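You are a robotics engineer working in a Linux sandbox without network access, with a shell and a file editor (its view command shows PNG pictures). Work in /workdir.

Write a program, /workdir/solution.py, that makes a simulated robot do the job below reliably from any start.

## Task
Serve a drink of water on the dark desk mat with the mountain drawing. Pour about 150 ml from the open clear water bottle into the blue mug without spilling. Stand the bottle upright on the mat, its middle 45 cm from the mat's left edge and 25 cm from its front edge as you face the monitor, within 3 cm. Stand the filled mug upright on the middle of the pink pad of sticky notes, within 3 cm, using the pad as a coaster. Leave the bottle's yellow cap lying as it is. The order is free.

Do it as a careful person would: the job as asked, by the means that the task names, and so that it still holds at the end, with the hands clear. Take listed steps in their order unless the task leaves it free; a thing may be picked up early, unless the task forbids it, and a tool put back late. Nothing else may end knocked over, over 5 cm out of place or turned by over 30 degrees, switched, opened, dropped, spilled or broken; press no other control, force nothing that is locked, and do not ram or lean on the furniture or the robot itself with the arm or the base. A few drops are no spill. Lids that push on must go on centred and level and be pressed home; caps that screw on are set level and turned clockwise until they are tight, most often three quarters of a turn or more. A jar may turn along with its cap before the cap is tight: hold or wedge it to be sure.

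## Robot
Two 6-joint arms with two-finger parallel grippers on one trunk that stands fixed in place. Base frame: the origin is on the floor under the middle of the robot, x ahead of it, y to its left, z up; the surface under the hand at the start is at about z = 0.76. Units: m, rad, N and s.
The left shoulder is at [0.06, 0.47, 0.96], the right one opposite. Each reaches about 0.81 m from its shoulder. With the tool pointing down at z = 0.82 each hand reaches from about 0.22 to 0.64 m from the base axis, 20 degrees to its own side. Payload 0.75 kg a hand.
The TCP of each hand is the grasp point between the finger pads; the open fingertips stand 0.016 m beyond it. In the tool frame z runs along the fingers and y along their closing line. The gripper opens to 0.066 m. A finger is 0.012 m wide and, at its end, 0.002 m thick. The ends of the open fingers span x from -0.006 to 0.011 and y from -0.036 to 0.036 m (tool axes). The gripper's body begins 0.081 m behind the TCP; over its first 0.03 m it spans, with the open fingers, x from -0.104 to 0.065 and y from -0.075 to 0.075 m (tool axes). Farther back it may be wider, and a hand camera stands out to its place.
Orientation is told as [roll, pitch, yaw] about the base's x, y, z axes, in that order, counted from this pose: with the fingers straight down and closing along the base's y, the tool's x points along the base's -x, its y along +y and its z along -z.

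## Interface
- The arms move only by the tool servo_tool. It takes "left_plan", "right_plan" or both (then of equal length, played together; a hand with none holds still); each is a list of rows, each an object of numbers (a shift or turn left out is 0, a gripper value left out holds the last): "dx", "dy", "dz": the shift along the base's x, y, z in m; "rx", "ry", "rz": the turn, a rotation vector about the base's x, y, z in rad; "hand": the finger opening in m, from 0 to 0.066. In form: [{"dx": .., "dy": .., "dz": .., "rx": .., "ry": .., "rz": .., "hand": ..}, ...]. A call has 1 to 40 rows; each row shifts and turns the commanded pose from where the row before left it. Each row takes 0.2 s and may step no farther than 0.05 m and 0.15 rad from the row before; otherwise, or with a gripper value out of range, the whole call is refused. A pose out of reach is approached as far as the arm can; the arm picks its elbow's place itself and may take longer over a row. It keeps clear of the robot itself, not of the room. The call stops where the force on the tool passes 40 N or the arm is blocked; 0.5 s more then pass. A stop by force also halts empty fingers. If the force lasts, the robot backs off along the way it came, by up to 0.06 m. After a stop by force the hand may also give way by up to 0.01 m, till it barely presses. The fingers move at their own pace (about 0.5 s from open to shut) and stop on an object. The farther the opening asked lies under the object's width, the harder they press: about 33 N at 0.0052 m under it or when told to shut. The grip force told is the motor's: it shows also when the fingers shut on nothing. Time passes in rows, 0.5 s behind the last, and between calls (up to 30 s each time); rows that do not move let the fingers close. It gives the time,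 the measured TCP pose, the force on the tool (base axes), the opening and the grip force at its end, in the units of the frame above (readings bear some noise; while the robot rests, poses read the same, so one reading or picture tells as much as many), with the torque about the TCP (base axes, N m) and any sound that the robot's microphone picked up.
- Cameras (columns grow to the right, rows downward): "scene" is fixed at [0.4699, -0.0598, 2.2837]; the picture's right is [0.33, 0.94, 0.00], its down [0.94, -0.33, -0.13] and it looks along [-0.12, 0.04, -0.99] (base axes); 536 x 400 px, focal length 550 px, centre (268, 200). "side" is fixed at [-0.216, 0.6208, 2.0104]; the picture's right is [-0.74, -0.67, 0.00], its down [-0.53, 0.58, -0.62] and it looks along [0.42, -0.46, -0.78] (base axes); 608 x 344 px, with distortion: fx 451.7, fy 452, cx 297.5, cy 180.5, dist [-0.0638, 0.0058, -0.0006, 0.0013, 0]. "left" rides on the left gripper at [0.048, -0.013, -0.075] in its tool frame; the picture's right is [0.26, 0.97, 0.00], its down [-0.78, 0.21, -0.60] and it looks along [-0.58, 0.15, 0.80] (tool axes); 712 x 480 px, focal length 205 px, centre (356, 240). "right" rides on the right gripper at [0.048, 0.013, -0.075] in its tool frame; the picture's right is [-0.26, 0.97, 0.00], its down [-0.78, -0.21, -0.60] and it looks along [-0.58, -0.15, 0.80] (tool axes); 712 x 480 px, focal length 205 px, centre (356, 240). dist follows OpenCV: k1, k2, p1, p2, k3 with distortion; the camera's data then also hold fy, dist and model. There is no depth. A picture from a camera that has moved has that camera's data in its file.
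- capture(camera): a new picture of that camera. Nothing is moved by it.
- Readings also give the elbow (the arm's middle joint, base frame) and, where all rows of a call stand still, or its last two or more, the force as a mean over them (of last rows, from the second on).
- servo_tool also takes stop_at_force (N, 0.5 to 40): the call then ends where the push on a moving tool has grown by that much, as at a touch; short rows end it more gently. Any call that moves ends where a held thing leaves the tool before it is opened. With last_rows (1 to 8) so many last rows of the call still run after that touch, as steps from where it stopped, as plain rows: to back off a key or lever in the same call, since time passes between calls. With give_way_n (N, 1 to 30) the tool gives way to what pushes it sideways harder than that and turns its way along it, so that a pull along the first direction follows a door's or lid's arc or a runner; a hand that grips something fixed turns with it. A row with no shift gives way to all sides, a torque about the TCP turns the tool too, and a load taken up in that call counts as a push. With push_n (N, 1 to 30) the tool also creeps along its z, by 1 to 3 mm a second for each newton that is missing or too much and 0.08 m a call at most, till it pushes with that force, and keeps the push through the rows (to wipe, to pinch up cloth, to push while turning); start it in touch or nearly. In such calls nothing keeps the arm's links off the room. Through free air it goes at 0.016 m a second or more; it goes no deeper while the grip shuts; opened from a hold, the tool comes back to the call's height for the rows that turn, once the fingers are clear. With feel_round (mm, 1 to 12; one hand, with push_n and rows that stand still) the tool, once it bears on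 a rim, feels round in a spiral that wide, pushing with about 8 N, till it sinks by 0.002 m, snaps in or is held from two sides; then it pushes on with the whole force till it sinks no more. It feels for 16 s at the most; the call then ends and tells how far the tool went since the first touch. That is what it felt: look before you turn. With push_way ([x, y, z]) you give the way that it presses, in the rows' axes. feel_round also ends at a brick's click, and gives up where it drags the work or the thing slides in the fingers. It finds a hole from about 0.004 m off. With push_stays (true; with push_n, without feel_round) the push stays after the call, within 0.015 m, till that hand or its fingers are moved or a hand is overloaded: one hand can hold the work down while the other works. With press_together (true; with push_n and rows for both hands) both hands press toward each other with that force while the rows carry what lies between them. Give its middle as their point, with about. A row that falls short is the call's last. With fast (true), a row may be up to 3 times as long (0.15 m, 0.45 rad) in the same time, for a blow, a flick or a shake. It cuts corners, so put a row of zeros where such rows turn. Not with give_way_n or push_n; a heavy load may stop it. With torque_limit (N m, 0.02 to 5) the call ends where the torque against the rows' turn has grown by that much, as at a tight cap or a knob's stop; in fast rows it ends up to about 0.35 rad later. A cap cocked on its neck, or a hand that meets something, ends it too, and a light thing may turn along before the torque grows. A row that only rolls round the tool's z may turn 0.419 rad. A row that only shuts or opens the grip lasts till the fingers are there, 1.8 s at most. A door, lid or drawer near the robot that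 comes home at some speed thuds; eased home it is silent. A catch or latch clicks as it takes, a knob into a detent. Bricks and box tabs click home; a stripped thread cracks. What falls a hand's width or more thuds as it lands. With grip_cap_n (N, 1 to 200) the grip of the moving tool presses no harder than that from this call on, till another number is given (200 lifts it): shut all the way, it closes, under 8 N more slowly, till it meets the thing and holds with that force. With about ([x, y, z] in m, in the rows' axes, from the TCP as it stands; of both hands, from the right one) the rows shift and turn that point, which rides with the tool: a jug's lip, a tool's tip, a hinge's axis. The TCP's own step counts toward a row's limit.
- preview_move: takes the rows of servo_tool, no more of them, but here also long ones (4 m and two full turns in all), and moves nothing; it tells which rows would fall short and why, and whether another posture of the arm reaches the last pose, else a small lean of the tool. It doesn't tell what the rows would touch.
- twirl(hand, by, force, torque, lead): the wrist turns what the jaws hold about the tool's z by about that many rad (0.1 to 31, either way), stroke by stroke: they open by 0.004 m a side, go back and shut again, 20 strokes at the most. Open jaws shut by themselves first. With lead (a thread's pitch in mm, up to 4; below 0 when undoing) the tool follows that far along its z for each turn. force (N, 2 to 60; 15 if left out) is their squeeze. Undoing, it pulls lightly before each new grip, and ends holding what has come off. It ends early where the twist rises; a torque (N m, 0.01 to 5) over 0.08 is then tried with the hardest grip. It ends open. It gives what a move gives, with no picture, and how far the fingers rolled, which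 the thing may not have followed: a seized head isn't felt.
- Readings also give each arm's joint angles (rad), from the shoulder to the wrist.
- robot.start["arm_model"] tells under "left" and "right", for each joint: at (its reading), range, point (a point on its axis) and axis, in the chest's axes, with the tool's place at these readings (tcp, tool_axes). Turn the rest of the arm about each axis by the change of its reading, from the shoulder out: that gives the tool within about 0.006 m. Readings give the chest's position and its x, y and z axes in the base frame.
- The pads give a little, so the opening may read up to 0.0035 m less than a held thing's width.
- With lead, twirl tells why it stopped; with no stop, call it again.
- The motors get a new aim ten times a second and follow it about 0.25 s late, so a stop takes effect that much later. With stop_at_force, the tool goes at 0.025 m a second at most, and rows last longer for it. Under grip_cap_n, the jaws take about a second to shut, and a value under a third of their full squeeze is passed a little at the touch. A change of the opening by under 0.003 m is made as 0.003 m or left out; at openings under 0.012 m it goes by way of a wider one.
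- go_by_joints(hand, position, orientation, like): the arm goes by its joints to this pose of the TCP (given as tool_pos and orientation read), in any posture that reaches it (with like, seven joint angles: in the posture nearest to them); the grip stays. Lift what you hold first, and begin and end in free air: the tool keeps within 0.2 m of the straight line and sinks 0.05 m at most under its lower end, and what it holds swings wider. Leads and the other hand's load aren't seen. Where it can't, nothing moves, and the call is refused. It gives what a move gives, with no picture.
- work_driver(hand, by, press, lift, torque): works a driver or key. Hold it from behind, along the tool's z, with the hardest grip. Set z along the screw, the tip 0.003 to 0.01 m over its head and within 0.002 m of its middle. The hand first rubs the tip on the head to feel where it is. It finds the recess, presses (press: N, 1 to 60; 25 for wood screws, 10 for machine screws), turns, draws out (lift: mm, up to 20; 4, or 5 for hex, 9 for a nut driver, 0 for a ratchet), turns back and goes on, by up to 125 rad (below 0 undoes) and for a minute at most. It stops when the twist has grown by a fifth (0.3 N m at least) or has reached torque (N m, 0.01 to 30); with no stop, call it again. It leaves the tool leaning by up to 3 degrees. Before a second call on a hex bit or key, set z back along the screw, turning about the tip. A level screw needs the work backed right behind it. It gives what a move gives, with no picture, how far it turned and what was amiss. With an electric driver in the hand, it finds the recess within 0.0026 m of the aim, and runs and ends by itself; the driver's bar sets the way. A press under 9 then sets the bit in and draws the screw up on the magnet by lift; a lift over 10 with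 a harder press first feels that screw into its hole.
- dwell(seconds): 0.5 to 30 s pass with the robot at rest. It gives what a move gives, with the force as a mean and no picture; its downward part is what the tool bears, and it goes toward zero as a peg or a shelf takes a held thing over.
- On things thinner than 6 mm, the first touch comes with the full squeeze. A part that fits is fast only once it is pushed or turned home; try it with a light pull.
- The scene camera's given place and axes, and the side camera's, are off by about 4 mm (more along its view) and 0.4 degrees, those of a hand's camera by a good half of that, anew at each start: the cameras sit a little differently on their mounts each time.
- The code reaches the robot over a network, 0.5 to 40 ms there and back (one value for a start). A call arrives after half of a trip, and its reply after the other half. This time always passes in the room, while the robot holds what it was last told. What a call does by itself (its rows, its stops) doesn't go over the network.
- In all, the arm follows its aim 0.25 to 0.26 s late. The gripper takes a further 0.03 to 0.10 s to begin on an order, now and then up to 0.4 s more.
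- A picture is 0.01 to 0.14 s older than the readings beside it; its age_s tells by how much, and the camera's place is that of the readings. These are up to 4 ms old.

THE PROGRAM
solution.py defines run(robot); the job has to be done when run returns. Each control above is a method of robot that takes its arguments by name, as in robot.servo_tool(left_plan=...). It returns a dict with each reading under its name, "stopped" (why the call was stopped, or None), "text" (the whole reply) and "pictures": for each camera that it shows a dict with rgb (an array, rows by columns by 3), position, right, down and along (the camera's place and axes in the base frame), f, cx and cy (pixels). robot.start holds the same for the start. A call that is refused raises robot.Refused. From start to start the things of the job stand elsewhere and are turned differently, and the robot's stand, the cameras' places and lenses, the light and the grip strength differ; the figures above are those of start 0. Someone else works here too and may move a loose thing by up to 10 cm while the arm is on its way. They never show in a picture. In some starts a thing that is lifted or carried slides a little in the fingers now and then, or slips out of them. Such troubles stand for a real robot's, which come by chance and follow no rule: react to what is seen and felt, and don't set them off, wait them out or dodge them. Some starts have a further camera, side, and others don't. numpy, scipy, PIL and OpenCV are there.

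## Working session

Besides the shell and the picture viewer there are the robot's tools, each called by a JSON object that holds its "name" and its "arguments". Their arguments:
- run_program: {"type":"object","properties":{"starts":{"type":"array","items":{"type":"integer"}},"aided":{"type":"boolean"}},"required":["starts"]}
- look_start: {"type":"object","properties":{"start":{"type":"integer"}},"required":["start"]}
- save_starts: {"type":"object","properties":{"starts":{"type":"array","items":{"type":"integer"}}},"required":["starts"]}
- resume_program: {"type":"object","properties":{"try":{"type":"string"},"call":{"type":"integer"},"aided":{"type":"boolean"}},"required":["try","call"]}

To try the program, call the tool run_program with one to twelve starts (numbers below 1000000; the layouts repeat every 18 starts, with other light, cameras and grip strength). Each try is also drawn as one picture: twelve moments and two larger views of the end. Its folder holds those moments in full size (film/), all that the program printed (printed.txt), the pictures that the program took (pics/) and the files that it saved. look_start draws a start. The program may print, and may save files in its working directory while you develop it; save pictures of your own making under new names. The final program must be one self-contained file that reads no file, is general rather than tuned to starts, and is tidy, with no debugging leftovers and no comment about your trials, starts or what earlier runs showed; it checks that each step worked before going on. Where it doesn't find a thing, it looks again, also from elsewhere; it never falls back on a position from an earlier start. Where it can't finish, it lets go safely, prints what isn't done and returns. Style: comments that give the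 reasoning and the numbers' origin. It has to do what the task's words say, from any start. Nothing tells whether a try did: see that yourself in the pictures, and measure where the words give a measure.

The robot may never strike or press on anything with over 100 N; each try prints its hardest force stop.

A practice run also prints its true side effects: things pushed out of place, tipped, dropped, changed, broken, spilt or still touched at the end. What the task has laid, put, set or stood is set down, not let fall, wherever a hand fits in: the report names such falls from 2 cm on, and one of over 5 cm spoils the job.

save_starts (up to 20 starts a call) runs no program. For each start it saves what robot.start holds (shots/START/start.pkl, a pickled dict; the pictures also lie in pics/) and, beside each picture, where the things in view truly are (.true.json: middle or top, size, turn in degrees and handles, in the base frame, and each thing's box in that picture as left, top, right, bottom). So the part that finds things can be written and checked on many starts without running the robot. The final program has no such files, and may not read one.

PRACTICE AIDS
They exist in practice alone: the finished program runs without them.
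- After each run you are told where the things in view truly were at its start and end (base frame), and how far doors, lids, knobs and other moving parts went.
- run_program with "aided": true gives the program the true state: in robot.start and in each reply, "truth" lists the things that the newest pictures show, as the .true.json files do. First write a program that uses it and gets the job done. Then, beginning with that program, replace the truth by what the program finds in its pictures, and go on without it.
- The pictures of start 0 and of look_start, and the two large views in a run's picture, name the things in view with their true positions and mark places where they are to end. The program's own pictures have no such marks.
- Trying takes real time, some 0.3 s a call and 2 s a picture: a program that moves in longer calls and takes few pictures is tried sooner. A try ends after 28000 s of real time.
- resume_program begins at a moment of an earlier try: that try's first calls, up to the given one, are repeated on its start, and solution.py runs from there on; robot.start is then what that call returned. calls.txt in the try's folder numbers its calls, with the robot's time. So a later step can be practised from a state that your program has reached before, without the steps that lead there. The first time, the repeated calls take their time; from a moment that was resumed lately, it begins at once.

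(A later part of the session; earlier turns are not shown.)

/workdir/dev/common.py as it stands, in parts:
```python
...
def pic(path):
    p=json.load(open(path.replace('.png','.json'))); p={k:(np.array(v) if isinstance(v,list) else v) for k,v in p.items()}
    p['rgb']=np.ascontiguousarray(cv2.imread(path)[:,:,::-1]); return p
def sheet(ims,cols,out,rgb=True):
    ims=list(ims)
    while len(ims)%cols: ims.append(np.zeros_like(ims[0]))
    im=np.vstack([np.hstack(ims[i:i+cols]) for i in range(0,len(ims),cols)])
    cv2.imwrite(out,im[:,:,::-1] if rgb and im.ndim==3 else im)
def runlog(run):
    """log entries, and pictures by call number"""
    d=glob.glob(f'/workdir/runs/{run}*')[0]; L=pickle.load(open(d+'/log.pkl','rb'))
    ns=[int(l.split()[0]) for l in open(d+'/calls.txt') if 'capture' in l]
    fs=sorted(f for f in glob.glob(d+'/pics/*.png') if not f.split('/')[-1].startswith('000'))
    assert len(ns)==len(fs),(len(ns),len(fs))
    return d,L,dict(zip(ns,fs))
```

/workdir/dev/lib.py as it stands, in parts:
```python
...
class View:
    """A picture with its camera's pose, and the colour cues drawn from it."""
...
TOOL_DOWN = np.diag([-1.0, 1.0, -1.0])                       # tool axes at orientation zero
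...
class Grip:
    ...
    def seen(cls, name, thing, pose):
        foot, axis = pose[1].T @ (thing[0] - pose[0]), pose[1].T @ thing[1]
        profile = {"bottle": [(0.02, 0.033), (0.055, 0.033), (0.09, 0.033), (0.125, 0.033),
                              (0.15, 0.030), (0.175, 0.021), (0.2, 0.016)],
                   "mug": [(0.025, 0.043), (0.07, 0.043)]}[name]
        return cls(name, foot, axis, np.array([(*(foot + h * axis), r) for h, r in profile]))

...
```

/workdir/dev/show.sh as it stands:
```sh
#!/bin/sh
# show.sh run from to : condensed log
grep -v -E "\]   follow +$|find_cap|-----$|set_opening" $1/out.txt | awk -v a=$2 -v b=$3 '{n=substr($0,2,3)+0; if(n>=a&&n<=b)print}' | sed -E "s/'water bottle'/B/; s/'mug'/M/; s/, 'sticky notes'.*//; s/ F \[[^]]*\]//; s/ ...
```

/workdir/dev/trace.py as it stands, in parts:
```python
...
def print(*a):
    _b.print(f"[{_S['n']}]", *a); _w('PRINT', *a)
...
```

View /workdir/v/a.png

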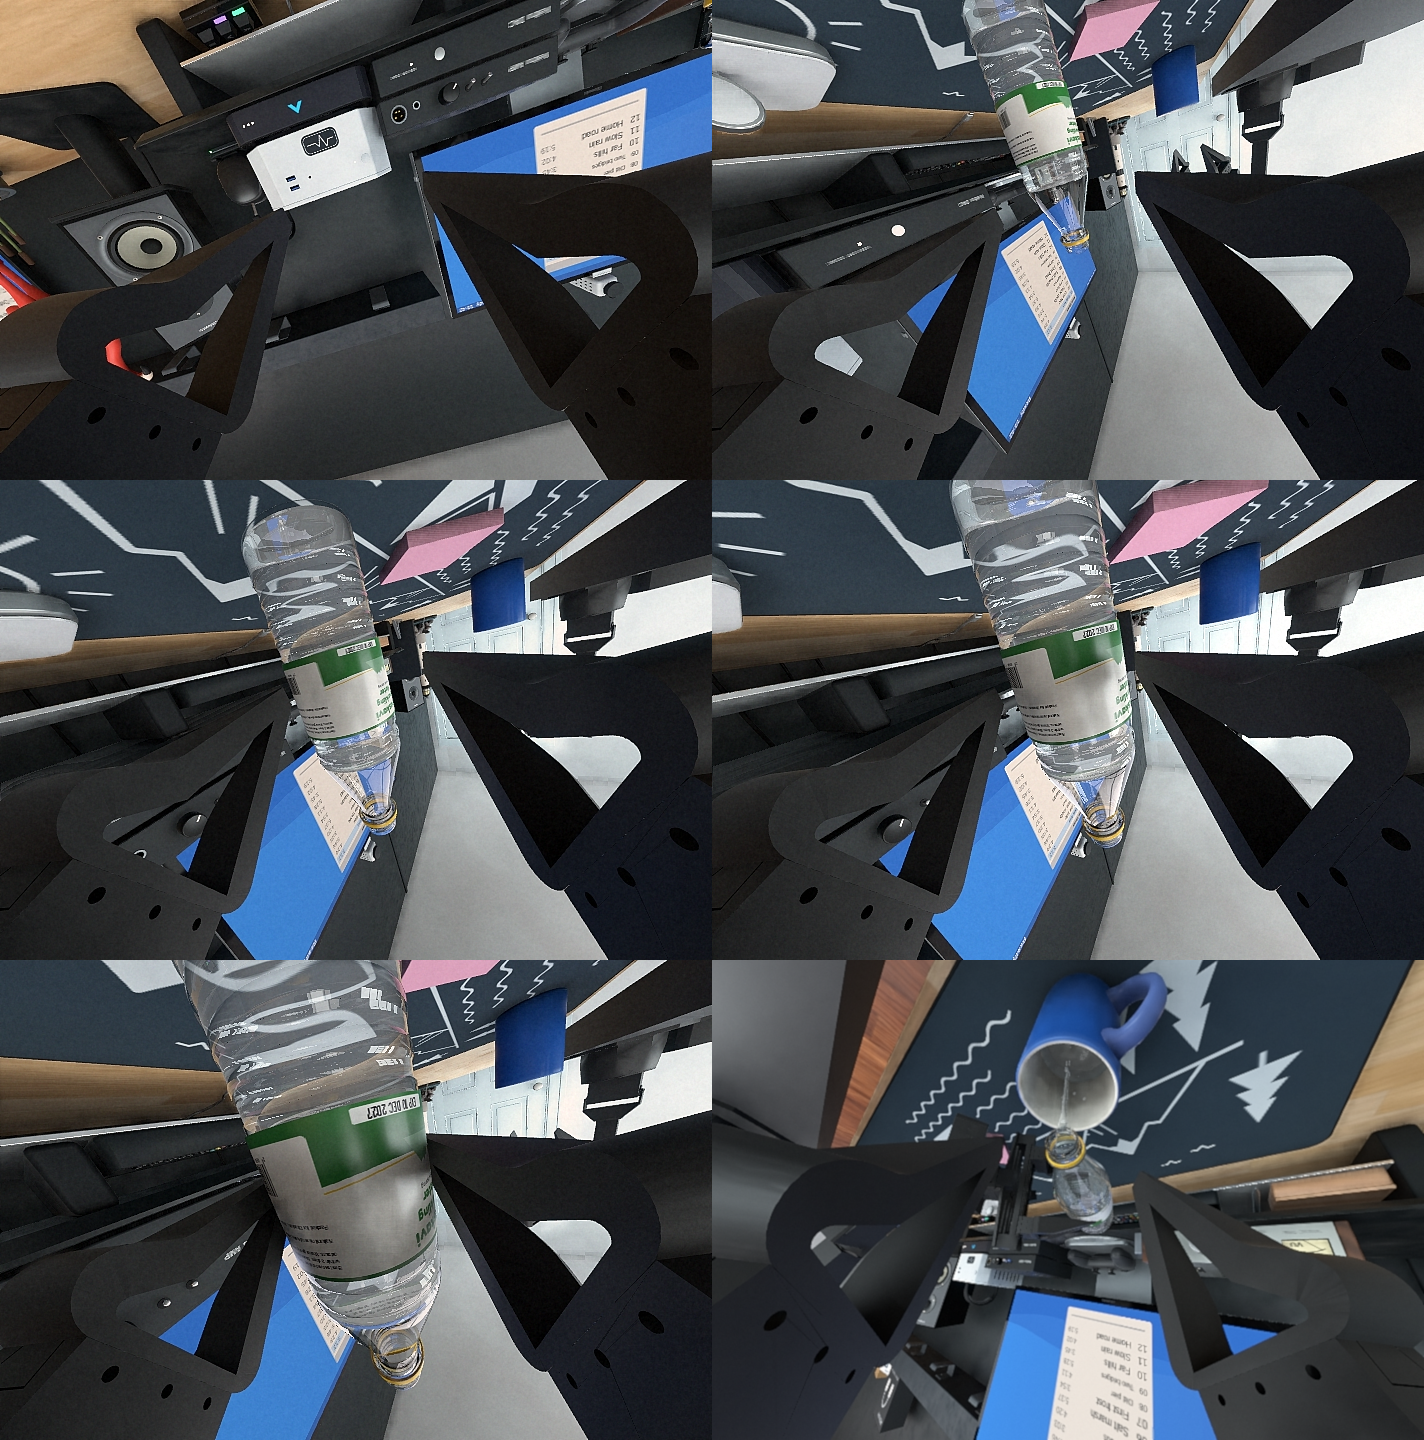

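```bash
cd /workdir/runs/006_start3; ../../dev/show.sh . 0 230 | grep -E "locate|look|label|held|carry|serve|take|plan_route" | cut -c1-140; ../../dev/show.sh . 90 130 | grep -E "water_in|follow" | awk '{printf "%s ", ($0 ~ /water/) ? "ml=" int($NF) "|" : $2 $3 "t" $NF}'; echo; ../../dev/show.sh . 20 42 | grep -E "follow|truth"; tail -1 out.txt
```

```text
[ 5 7] locate span 8 [4.8 1. 3.1] [-1. -0.1 1.6] (0.7s)
[ 5 7] look left offs [ 0.6 -1.2 -1.5 -1. 0.5 -1. ] q [ 25. 108.7 106.1 -1.3 94.4 55.2] (0.7s)
[ 7 7] locate span 8 [ 3.3 -5. -1.1] [-2. -0.1 3.9] (0.9s)
[ 7 7] look right offs [ 1.1 -0.4 -0.1 -1.9 -1.2 -2.9] q [-25.1 109.2 106.5 1.2 93.5 -35.3] (1.0s)
[ 8 7] carry_mug left pitch 62.0 side -1.0 az -60.5->-65.9 to [313.2 -96.9 773. ] merit 19.4
[ 9 11] plan_route room [54.4 54.8] min 54.4 len 501.4 
[ 12 13.9] locate span 3 [-1.2 2.3 -0. ] [-0.3 -0.1 -0.3] (0.6s)
[ 12 13.9] look left offs [ 1. -0.7 -0.9 -1.6 0.3 -0.2] q [-30.8 81.2 101.8 -7.8 51.9 25.6] (0.6s)
[ 12 13.9] plan_route room [76. 54.8] min 54.8 len 156.1 
[ 14 16.7] locate span 3 [-1.2 0.1 1.8] [-0.1 0. -0. ] (0.6s)
[ 14 16.7] look left offs [ 0.9 -0.4 -0.7 -1.7 0.4 -0.2] q [-38.5 58.1 80.8 -13.8 42.3 32. ] (0.6s)
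[ 16 18.7] locate span 3 [-0.1 0.1 0.3] [ 0.1 0.2 -0. ] (0.5s)
[ 16 18.7] look left offs [ 0.9 -0.4 -0.8 -1.6 0.6 -0.3] q [-38.7 53. 83.4 -17.1 34.8 35.9] (0.5s)
[ 19 22.5] take left width 0.0063 foot(tool) [ 35.1 -40.1 67.2] 
[ 21 23.8] locate span 3 [-0. 0.3 0. ] [-0.1 -0. -0.1] (0.4s)
[ 21 23.8] look left offs [ 1. -0.4 -0.7 -1.9 0.5 0.1] q [-38.6 51.3 84.6 -17.1 32.9 36.6] (0.5s)
[ 21 23.8] fit_held_mug foot [418.5 100.1 784.4] d [-1.9 0.1 3.6] dtilt [-4.5 1.9 0.1] q 0.45 
[ 23 25.6] plan_route room [44.9 39. ] min 39.0 len 232.4 
[ 25 27.6] plan_route room [49.4 39. ] min 39.0 len 155.9 
[ 28 30.8] locate span 3 [ 0.4 -0.7 1.8] [-0.2 -0.1 0.3] (0.5s)
[ 28 30.8] look left offs [ 1. -0.3 -0.9 -1.7 0.6 -0.3] q [-65. 33.3 48.4 7.1 49.8 0.1] (0.5s)
[ 28 30.8] fit_held_mug foot [ 315.3 -102.7 795.1] d [-0.6 -0.3 -0.3] dtilt [-0.1 0.5 0. ] q 0.44 
[ 35 39.2] plan_route room [26.1 59.1] min 26.1 len 666.3 
[ 37 44.4] serve az 55.7 watch [303.1 -64.4 964.9] [-59.3 60. 0. ]
[ 38 46.1] plan_route room [54.4 63.2] min 54.4 len 626.8 
[ 41 49.8] locate span 3 [ 1.4 1.1 -1.8] [ 0. -0.2 -0.1] (0.6s)
[ 41 49.8] look left offs [ 1.2 -0.3 -0.6 -1.6 0.1 -0.1] q [-61.5 76.4 93.3 7.4 52.6 -11.8] (0.6s)
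[ 41 49.8] plan_route room [77. 63.2] min 63.2 len 169.0 
[ 43 52.6] locate span 3 [-2.2 0.1 0.9] [-0. 0.2 0. ] (0.5s)
[ 43 52.6] look left offs [ 1. -0.1 -0.4 -1.7 0.2 -0.3] q [-68. 50.8 63.4 6.5 48.1 -9.8] (0.5s)
[ 44 56.5] plan_route room [33.8 39.4] min 33.7 len 363.9 (0.8s)
[ 47 59.2] locate span 3 FAILED 
[ 47 59.2] locate span 8 FAILED 
[ 47 59.2] look right offs [ 1.1 -0.4 -0.1 -1.9 -1.2 -2.9] q [ 43.1 97.4 145.7 84.5 -60.5 -42.4] 
[ 47 59.2] plan_route room [35.7 39.4] min 33.9 len 168.4 
[ 49 61.4] locate span 3 [ 2.7 -0.1 -1. ] [-0. 0.4 -0.3] 
[ 49 61.4] look right offs [ 0.3 -0.6 -0.4 -2.2 -0.7 -3.1] q [ 70.7 67.8 142.4 77.6 -69.8 -12.6] 
[ 49 61.4] fit_label foot [ 450.7 -283.1 763.5] d [-2.3 0.5 0.5] dtilt [ 0. 0. -0.] q 0.45 (0.3s)
[ 51 63.7] locate span 3 [-0.3 1.7 1.3] [-0.1 -0. -0.1] 
[ 51 63.7] look right offs [ 0.7 -0.3 -0.6 -1.5 -0.5 -3.6] q [ 54.9 52.7 135.5 58.6 -70.2 -3.1] (0.3s)
[ 51 63.7] fit_label foot [ 451.8 -283. 763.4] d [1. 0.1 0.4] dtilt [ 0. -0. 0.] q 0.40 (0.3s)
[ 54 66.3] locate span 3 [0.2 0.3 0.9] [0.1 0.4 0.1] 
[ 54 66.3] look right offs [ 0.6 0.1 -0.6 -1.5 0.2 -3.9] q [ 47.5 51.5 130.7 52.4 -67.3 -5.5] 
[ 54 66.3] fit_label foot [ 453.2 -283. 764.1] d [ 1.4 -0. 1.1] dtilt [ 0. -0. 0.] q 0.44 (0.3s)
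[ 56 69.8] take right width 0.0591 foot(tool) [86.6 0.3 21. ] 
[ 58 71.2] fit_label foot [ 464.8 -286.4 783.6] d [15.3 -4.2 3.1] dtilt [-3.7 -1.7 0.1] q 0.55 (0.3s)
[ 58 71.2] fit_label foot [ 464.7 -286.4 783.6] d [15.5 -4.2 15.1] dtilt [-3.7 -1.7 0.1] q 0.55 (0.3s)
[ 61 72.8] locate span 3 [-0.5 -2.7 -0.6] [-0.2 -0.1 -0.2] (0.5s)
[ 61 72.8] look left offs [ 0.8 -0.5 -1. -1.7 0.2 -0.3] q [-68. 50.8 63.4 6.5 48.1 -9.8] (0.5s)
[ 61 72.8] plan_route room [65.1 59.9] min 59.9 len 92.8 
[ 63 77.8] fit_label foot [ 430. -183.8 792.6] d [ 3.4 0.5 -2.2] dtilt [ 0.5 -2.1 -0. ] q 0.50 (0.3s)
[ 63 77.8] fit_label foot [ 430.1 -183.7 792.6] d [4. 0.5 9.8] dtilt [ 0.6 -2.2 -0. ] q 0.50 (0.3s)
[127 114.2] plan_route room [59.4 37.4] min 37.4 len 45.0 
[129 115.9] fit_label foot [ 469.1 -153.5 791.5] d [5.4 2.7 3.8] dtilt [ 0.7 -2. 0. ] q 0.49 (0.3s)
[129 115.9] fit_label foot [ 451.2 -166.4 788.7] d [-12.5 -10.1 12.9] dtilt [-5.8 2.1 0. ] q 0.34 (0.3s)
[135 123] plan_route room [34.3 33.5] min 33.4 len 452.5 (0.8s)
[136 127.6] plan_route room [64.1 59.1] min 59.1 len 627.2 
[138 132.3] PRINT Done: the drink is served.
9094.1]t76.3 ml=0| 9295]t77.4 ml=0| 9495.9]t79.2 ml=0| 9696.7]t80.3 ml=0| 9897.5]t82.3 ml=0| 98.4]followt83.6 ml=0| 99.2]followt84.8 ml=49| 100.1]followt85.9 ml=70| 101]followt85.7 ml=90| 101.8]followt85.8 ml=101| 102.7]followt85.7 ml=111| 103.5]followt85.9 ml=116| 104.4]followt85.7 ml=124| 105.2]followt85.7 ml=129| 106.1]followt85.7 ml=133| 106.9]followt85.5 ml=135| 107.8]followt86.4 ml=144| 109]followt72.5 114.2]followt1.6 ml=141| 115.9]followt0.4 117.7]followt0.4 
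[ 20 23.8] follow load [420.5 100. 780.6] tilt 1.4 
[ 21 23.8] truth {B: ([449, -285, 870], 0), M: ([419, 119, 830], 6)
[ 22 25.6] follow load [427.5 97.1 791. ] tilt 0.5 
[ 23 25.6] truth {B: ([449, -285, 870], 0), M: ([425, 113, 838], 1)
[ 24 27.6] follow load [387.9 33. 787.9] tilt 0.3 
[ 25 27.6] truth {B: ([449, -285, 870], 0), M: ([386, 49, 835], 0)
[ 26 30.8] follow load [ 314.9 -101.4 793.3] tilt 0.7 
[ 27 30.8] truth {B: ([449, -285, 870], 0), M: ([314, -86, 841], 1)
[ 28 30.8] truth {B: ([449, -285, 870], 0), M: ([314, -86, 841], 1)
[ 29 32.6] follow load [ 311.6 -100.3 783.2] tilt 0.5 
[ 30 33.5] follow load [311.1 -99.6 779. ] tilt 0.5 
[ 31 34.2] follow load [ 311.1 -100.1 775. ] tilt 0.5 
[ 32 35] follow load [ 311.2 -100.5 774.1] tilt 0.3 
[ 33 35.7] follow load [ 311.8 -101.3 773.9] tilt 0.1 
[ 37 44.4] truth {B: ([449, -285, 870], 0), M: ([310, -86, 821], 0)
[ 40 49.8] truth {B: ([449, -285, 870], 0), M: ([310, -86, 821], 0)
[ 41 49.8] truth {B: ([449, -285, 870], 0), M: ([310, -86, 821], 0)
[138  132.3] wall 308.26394271850586 cpu 18.314145278 {'wall_servo_tool': 225, 'wall_capture': 64, 'wall_go_by_joints': 2}
```

```bash
cd /workdir/runs/006_start3; ../../dev/show.sh . 54 66 | grep -E "follow|truth|label|ring|move"; ../../dev/show.sh . 124 136 | grep -E "follow|truth|label|ring|move"; cd ../../dev; python - <<'E'
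from common import *
d,L,P=runlog('006_start3')
sheet([pic(P[n])['rgb'] for n in (16,28,58,63,100,126)],2,'/workdir/v/a.png')
E
```

```text
[ 54 66.3] truth {B: ([449, -285, 870], 0), M: ([310, -86, 821], 0)
[ 54 66.3] fit_label foot [ 453.2 -283. 764.1] d [ 1.4 -0. 1.1] dtilt [ 0. -0. 0.] q 0.44 (0.3s)
[ 55 68.4] move right to [ 454.2 -283. 853. ] err(tool) [0.5 0. 0.3] rot [-0.1 0.4 -0. ] w 0.0660 sl [ 1. 16. 7. 4. 0. 6.] 
[ 57 71.2] follow load [ 449.4 -282.2 780.5] tilt 1.0 
[ 57 71.2] move right to [ 455.5 -283.2 877.1] err(tool) [ 7.9 0.9 -0.1] rot [ 0.1 1. -0.1] w 0.0588 sl [ 1. 22. 8. 1. 0. 6.] 
[ 58 71.2] truth {B: ([458, -282, 888], 3), M: ([310, -86, 821], 0)
[ 58 71.2] fit_label foot [ 464.8 -286.4 783.6] d [15.3 -4.2 3.1] dtilt [-3.7 -1.7 0.1] q 0.55 (0.3s)
[ 58 71.2] fit_label foot [ 464.7 -286.4 783.6] d [15.5 -4.2 15.1] dtilt [-3.7 -1.7 0.1] q 0.55 (0.3s)
[ 59 72.8] follow load [ 453.8 -284.2 788.3] tilt 0.4 
[ 59 72.8] move right to [ 442.9 -284.9 874. ] err(tool) [-0.6 -1.7 0.8] rot [0.1 0.2 0.4] w 0.0588 sl [ 1. 22. 8. 1. 3. 4.] 
[ 60 72.8] truth {B: ([448, -287, 893], 3), M: ([310, -86, 821], 0)
[ 61 72.8] truth {B: ([448, -286, 893], 3), M: ([310, -86, 821], 0)
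[ 62 77.8] follow load [ 426.6 -184.3 794.8] tilt 2.3 
[ 62 77.8] move right to [ 429.2 -195.7 886. ] err(tool) [5.2 3.5 0.4] rot [-0.6 0.9 2.1] w 0.0585 sl [ 1. 22. 8. 1. 3. 4.] 
[ 63 77.8] truth {B: ([425, -186, 896], 2), M: ([310, -86, 821], 0)
[ 63 77.8] fit_label foot [ 430. -183.8 792.6] d [ 3.4 0.5 -2.2] dtilt [ 0.5 -2.1 -0. ] q 0.50 (0.3s)
[ 63 77.8] fit_label foot [ 430.1 -183.7 792.6] d [4. 0.5 9.8] dtilt [ 0.6 -2.2 -0. ] q 0.50 (0.3s)
[ 64 83] follow load [ 482.4 -216.9 832.8] tilt 58.5 
[ 64 83] move right to [ 414.4 -185.6 878.9] err(tool) [ 1. -1.6 1.2] rot [-2.1 -0.9 -1.1] w 0.0585 sl [ 1. 22. 8. 1. 3. 4.] 
[ 65 83] truth {B: ([403, -170, 887], 59), M: ([310, -86, 821], 0)
[ 65 83] fit_ring foot [ 487.1 -223.2 828.7] d [ 4.7 -6.4 -4. ] dtilt [-0. -0. -0.] q 0.41 
[ 66 83.8] follow load [ 480.3 -218. 831.3] tilt 58.0 
[ 66 83.8] move right to [ 412.9 -182.6 880.9] err(tool) [ 0.5 0.3 -0.5] rot [-0.4 -0.3 -0.1] w 0.0585 sl [ 1. 22. 8. 1. 3. 4.] 
[124 109] follow load [ 493. -229. 849.8] tilt 72.5 
[124 109] move right to [ 416.8 -183.5 880.7] err(tool) [ 0.1 0.7 -1.7] rot [-0.1 0.2 -0.1] w 0.0585 sl [ 1. 22. 6. 0. 1. 3.] 
[125 114.2] follow load [ 433.6 -188.3 798.5] tilt 1.6 
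[125 114.2] move right to [ 432.9 -194.5 894.2] err(tool) [1.2 0.8 1.1] rot [2.1 1.6 0.7] w 0.0585 sl [ 1. 22. 6. 0. 1. 3.] 
[126 114.2] truth {B: ([432, -185, 906], 1), M: ([310, -86, 821], 0)
[127 114.2] truth {B: ([432, -185, 906], 1), M: ([310, -86, 821], 0)
[128 115.9] follow load [ 463.7 -156.1 787.7] tilt 0.4 
[128 115.9] move right to [ 461.7 -160.8 882.1] err(tool) [ 0.8 -0.4 -1.9] rot [-0.4 0.3 -0.2] w 0.0585 sl [ 1. 22. 6. 0. 1. 3.] 
[129 115.9] truth {B: ([461, -155, 895], 0), M: ([310, -86, 821], 0)
[129 115.9] fit_label foot [ 469.1 -153.5 791.5] d [5.4 2.7 3.8] dtilt [ 0.7 -2. 0. ] q 0.49 (0.3s)
[129 115.9] fit_label foot [ 451.2 -166.4 788.7] d [-12.5 -10.1 12.9] dtilt [-5.8 2.1 0. ] q 0.34 (0.3s)
[130 117.7] follow load [ 465.9 -154.8 771.4] tilt 0.4 
[130 117.7] move right to [ 459.5 -162.4 862.4] err(tool) [ 0.4 -0.9 0.4] rot [ 0.3 0.3 -0.1] w 0.0585 sl [ 1. 22. 6. 0. 4. 3.] 
[131 118.5] follow load [ 465.3 -155.2 767.3] tilt 0.3 
[132 119.2] follow load [ 466.1 -153.9 766.2] tilt 0.2 
[133 120] follow load [ 467.7 -152.4 766.2] tilt 0.7 
[135 123] move right to [ 414.1 -213.2 853.2] err(tool) [-6.8 -0.4 0.5] rot [ 0.1 -0.9 -0.2] w 0.0660 sl [ 1. 22. 6. 0. 4. 3.] 
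[136 127.6] move right to [ 370. -610. 1060.] err(tool) [-1.8 5.4 0.4] rot [-0.1 -0. -0.1] w 0.0660 sl [ 1. 22. 6. 0. 4. 3.] Traceback (most recent call last):
  File "<stdin>", line 3, in <module>
KeyError: 100
```

View /workdir/v/a.png

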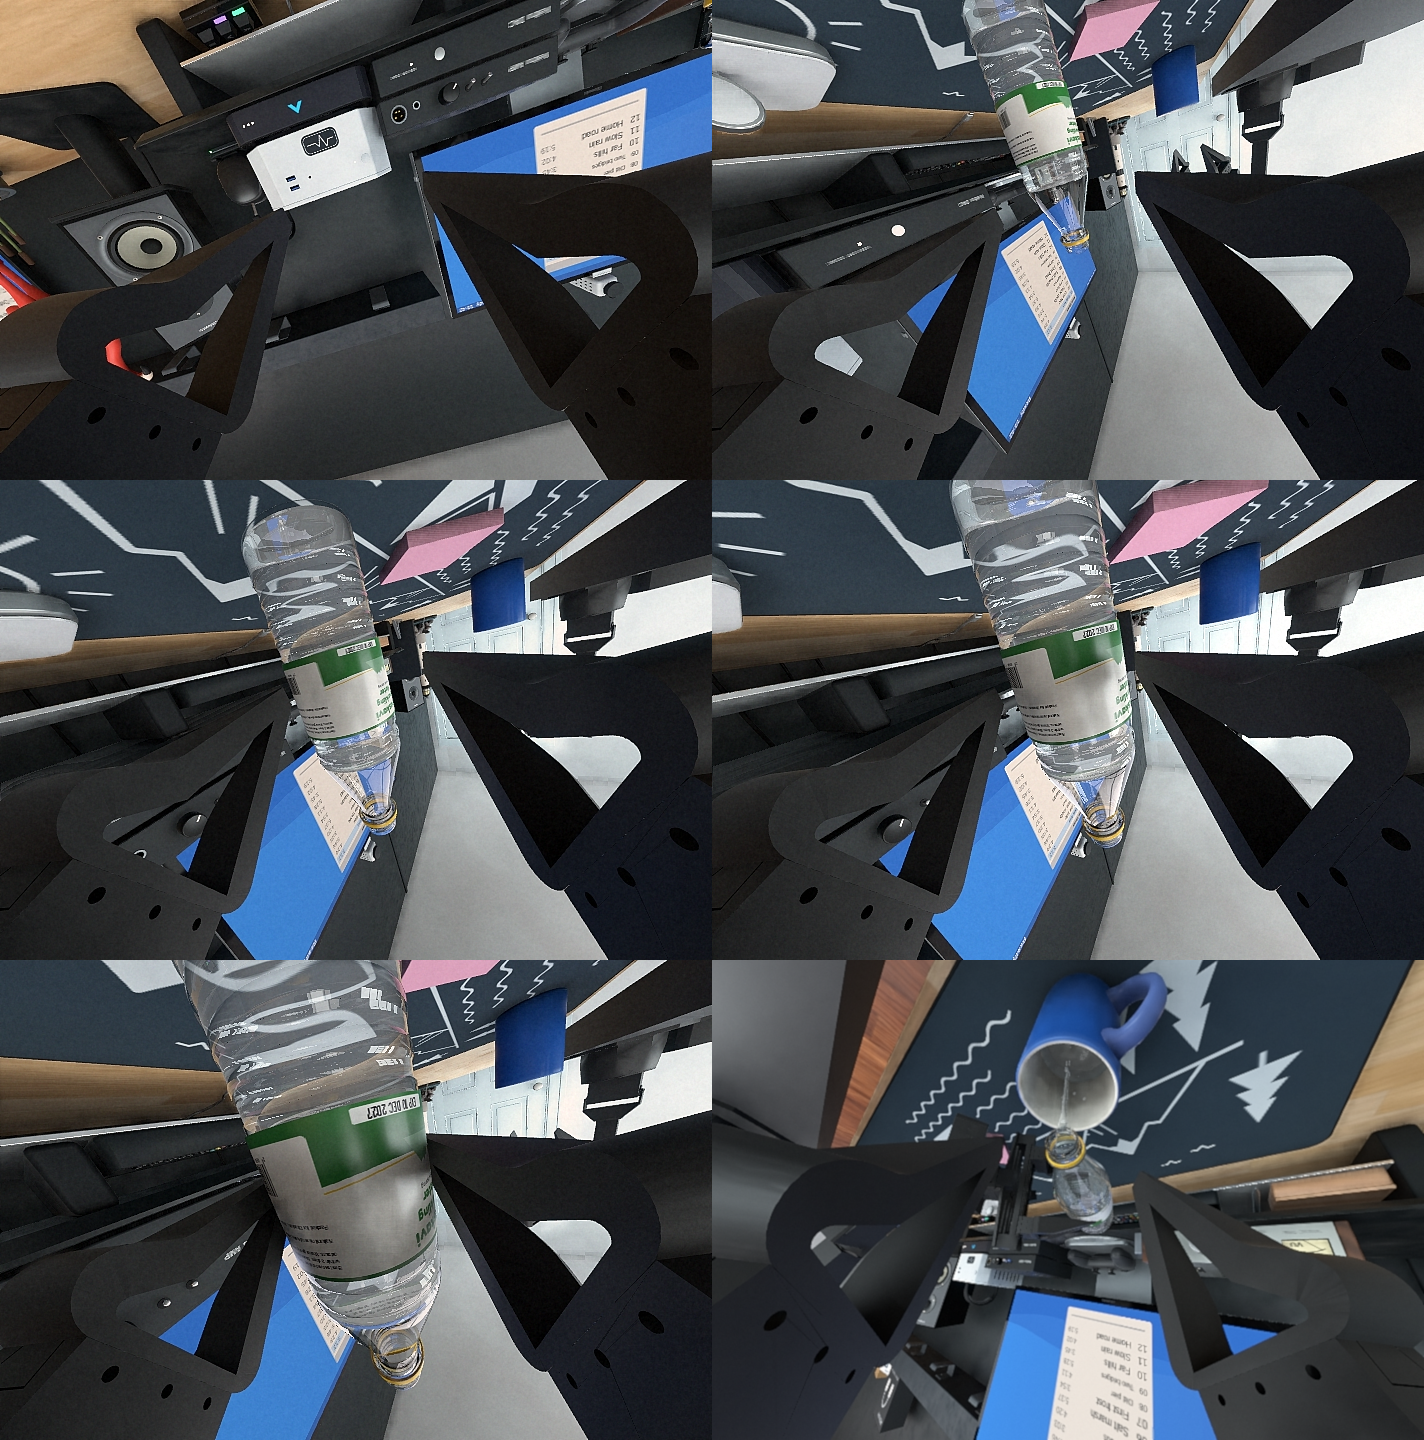

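```bash
cd /workdir/dev; python - <<'E'
from common import *
d,L,P=runlog('006_start3')
sheet([pic(P[n])['rgb'] for n in (28,54,58,129)],2,'/workdir/v/a.png')
for e in L:
    if e['kind']=='servo_tool' and 54<e['n']<60: print(e['n'],e['r']['right_tool_pos'],e['r']['right_orientation'],e['r']['right_gripper_width'],e['r']['right_finger_force'])
E
grep -E "find_camera|serve" ../runs/006_start3/out.txt
```

```text
55 [0.453, -0.2944, 0.8492] [0.22, -1.284, -0.258] 0.066 0.1
56 [0.4542, -0.2947, 0.8489] [0.22, -1.29, -0.26] 0.0591 31.4
57 [0.452, -0.2936, 0.8659] [0.204, -1.272, -0.246] 0.0588 30.7
59 [0.4425, -0.2979, 0.8708] [0.241, -1.284, -0.283] 0.0588 31.2
[  4    7.0]   find_camera left [ 47.  -15.7 -74.3] 
[  6    7.0]   find_camera right [ 44.9  12.9 -73.9] 
[ 37   44.4] serve az 55.7 watch [303.1 -64.4 964.9] [-59.3  60.    0. ]
[138  132.3] PRINT Done: the drink is served.
```

View /workdir/v/a.png

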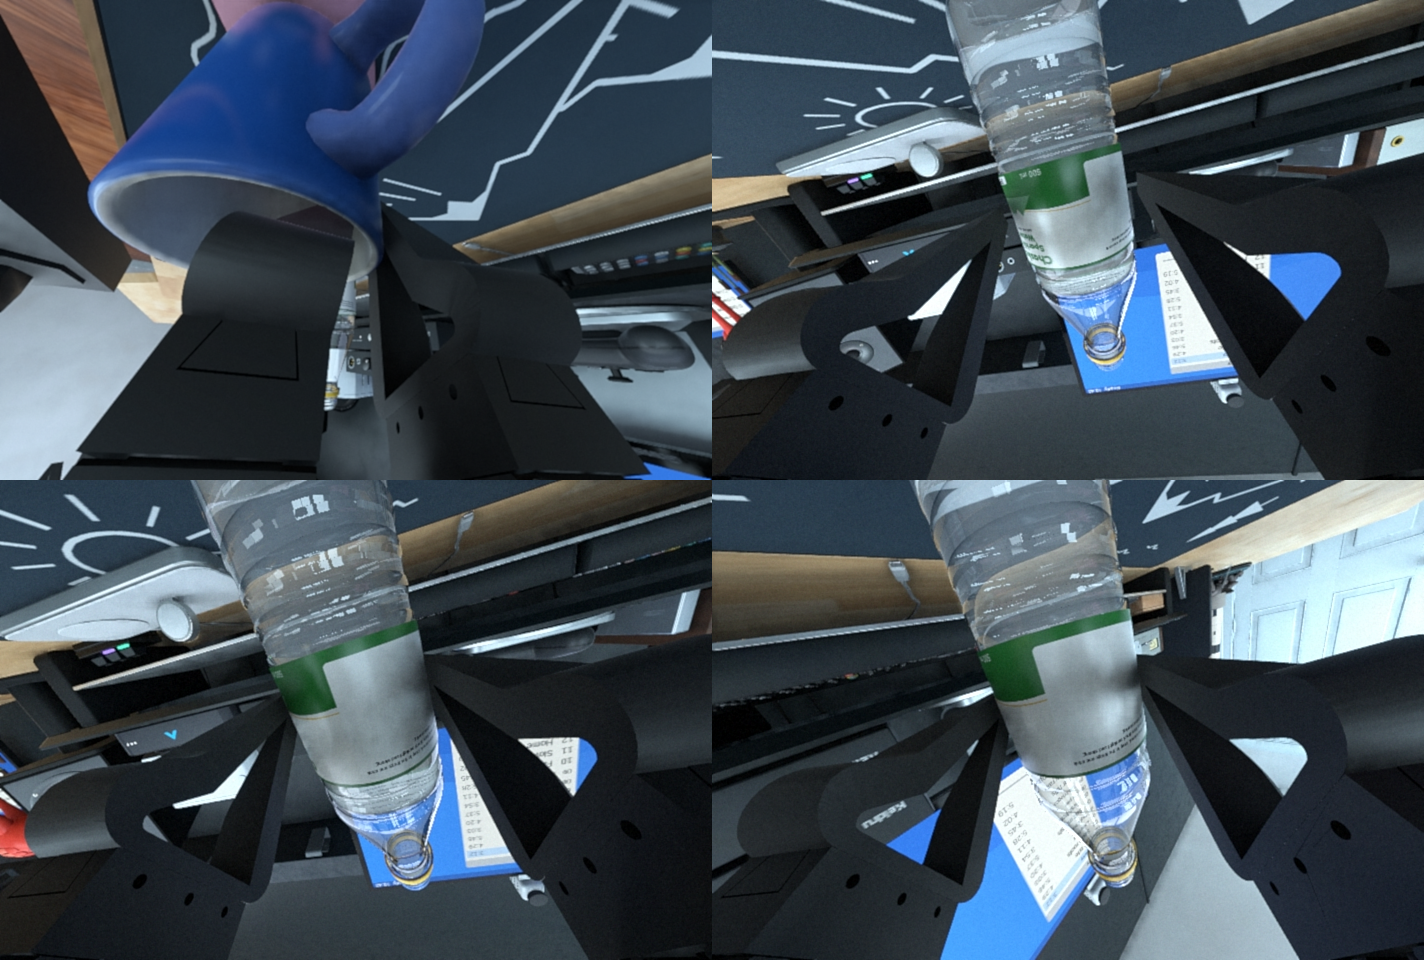

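```bash
cd /workdir/dev; cat > c1.py <<'E'
from common import *
from lib import *
import sys,re
np.set_printoptions(precision=1,suppress=True,linewidth=200)
def cam_of(d):
    m=[l for l in open(d+'/out.txt') if 'find_camera right' in l][0]; pos=np.array(list(map(float,re.findall(r'-?\d+\.\d*',m.split('right')[1])[:3])))/1000
    s=pic(d+'/pics/000_right.png'); ax=np.array([[-0.26,0.97,0],[-0.78,-0.21,-0.60],[-0.58,-0.15,0.80]]).T
    return pos
for run in sys.argv[1:]:
    d,L,P=runlog(run); cp=cam_of(d); seen=set(); last=None
    for e in L:
        if e['kind']=='servo_tool' and 'right_plan' in e['kw']: last=e['r']
        if e['kind']=='fit_label' and e['n'] not in seen:
            seen.add(e['n']); v=View(pic(P[e['n']])); R=Rot.from_euler('xyz',last['right_orientation']).as_matrix()@TOOL_DOWN; ca=R.T@v.axes
            T=e['axes']@ca.T; p=e['pos']-T@cp; (f,u),q=e['fit']
            c=f+0.09*u; print(run,e['n'],last['right_gripper_width'],'centre(tool)',T.T@(c-p)*1000,'axis',np.degrees(T.T@u),round(q,2))
E
python c1.py 006_start3 006_start8
```

```text
006_start3 49 0.066 centre(tool) [ 10.6  -0.6 141.2] axis [-55.3  -0.4 -15. ] 0.45
006_start3 51 0.066 centre(tool) [-19.6  -1.5  68.7] axis [-55.3  -0.2 -15. ] 0.4
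006_start3 54 0.066 centre(tool) [-10.3  -0.2  32.3] axis [-55.2  -0.1 -15.2] 0.44
006_start3 58 0.0588 centre(tool) [-6.7  1.8  8.8] axis [-54.7   3.7 -16.5] 0.55
006_start3 63 0.0585 centre(tool) [-4.6  1.5  9.2] axis [-54.8   1.5 -16.6] 0.5
006_start3 129 0.0585 centre(tool) [-2.4  1.3  9.7] axis [-54.8   1.1 -16.7] 0.49
006_start8 55 0.0659 centre(tool) [ 15.3 -17.1 157.1] axis [-55.5   2.7 -13.9] 0.37
006_start8 60 0.0659 centre(tool) [-22.5 -18.7  62.1] axis [-54.8   1.2 -16.8] 0.27
006_start8 70 0.0659 centre(tool) [ 31.8  -6.4 109.5] axis [-56.    0.1 -12.3] 0.55
006_start8 80 0.0659 centre(tool) [ 20.9 -14.  113.9] axis [-55.6   1.5 -13.8] 0.54
006_start8 85 0.0659 centre(tool) [-18.5  -3.   66.4] axis [-55.3   0.5 -14.9] 0.43
006_start8 87 0.0659 centre(tool) [-9.3  0.6 34.3] axis [-55.3  -0.4 -15.1] 0.43
006_start8 91 0.0601 centre(tool) [-0.5 -0.3 -1.7] axis [-54.8   0.7 -16.8] 0.37
006_start8 98 0.0601 centre(tool) [-0.3  0.  -1.6] axis [-54.9   0.9 -16.3] 0.32
006_start8 158 0.0601 centre(tool) [-0.6 -0.4 -1.7] axis [-54.8   0.2 -16.7] 0.33
006_start8 180 0.0601 centre(tool) [-0.7 -0.2 -1.8] axis [-54.7   0.6 -17. ] 0.32
```

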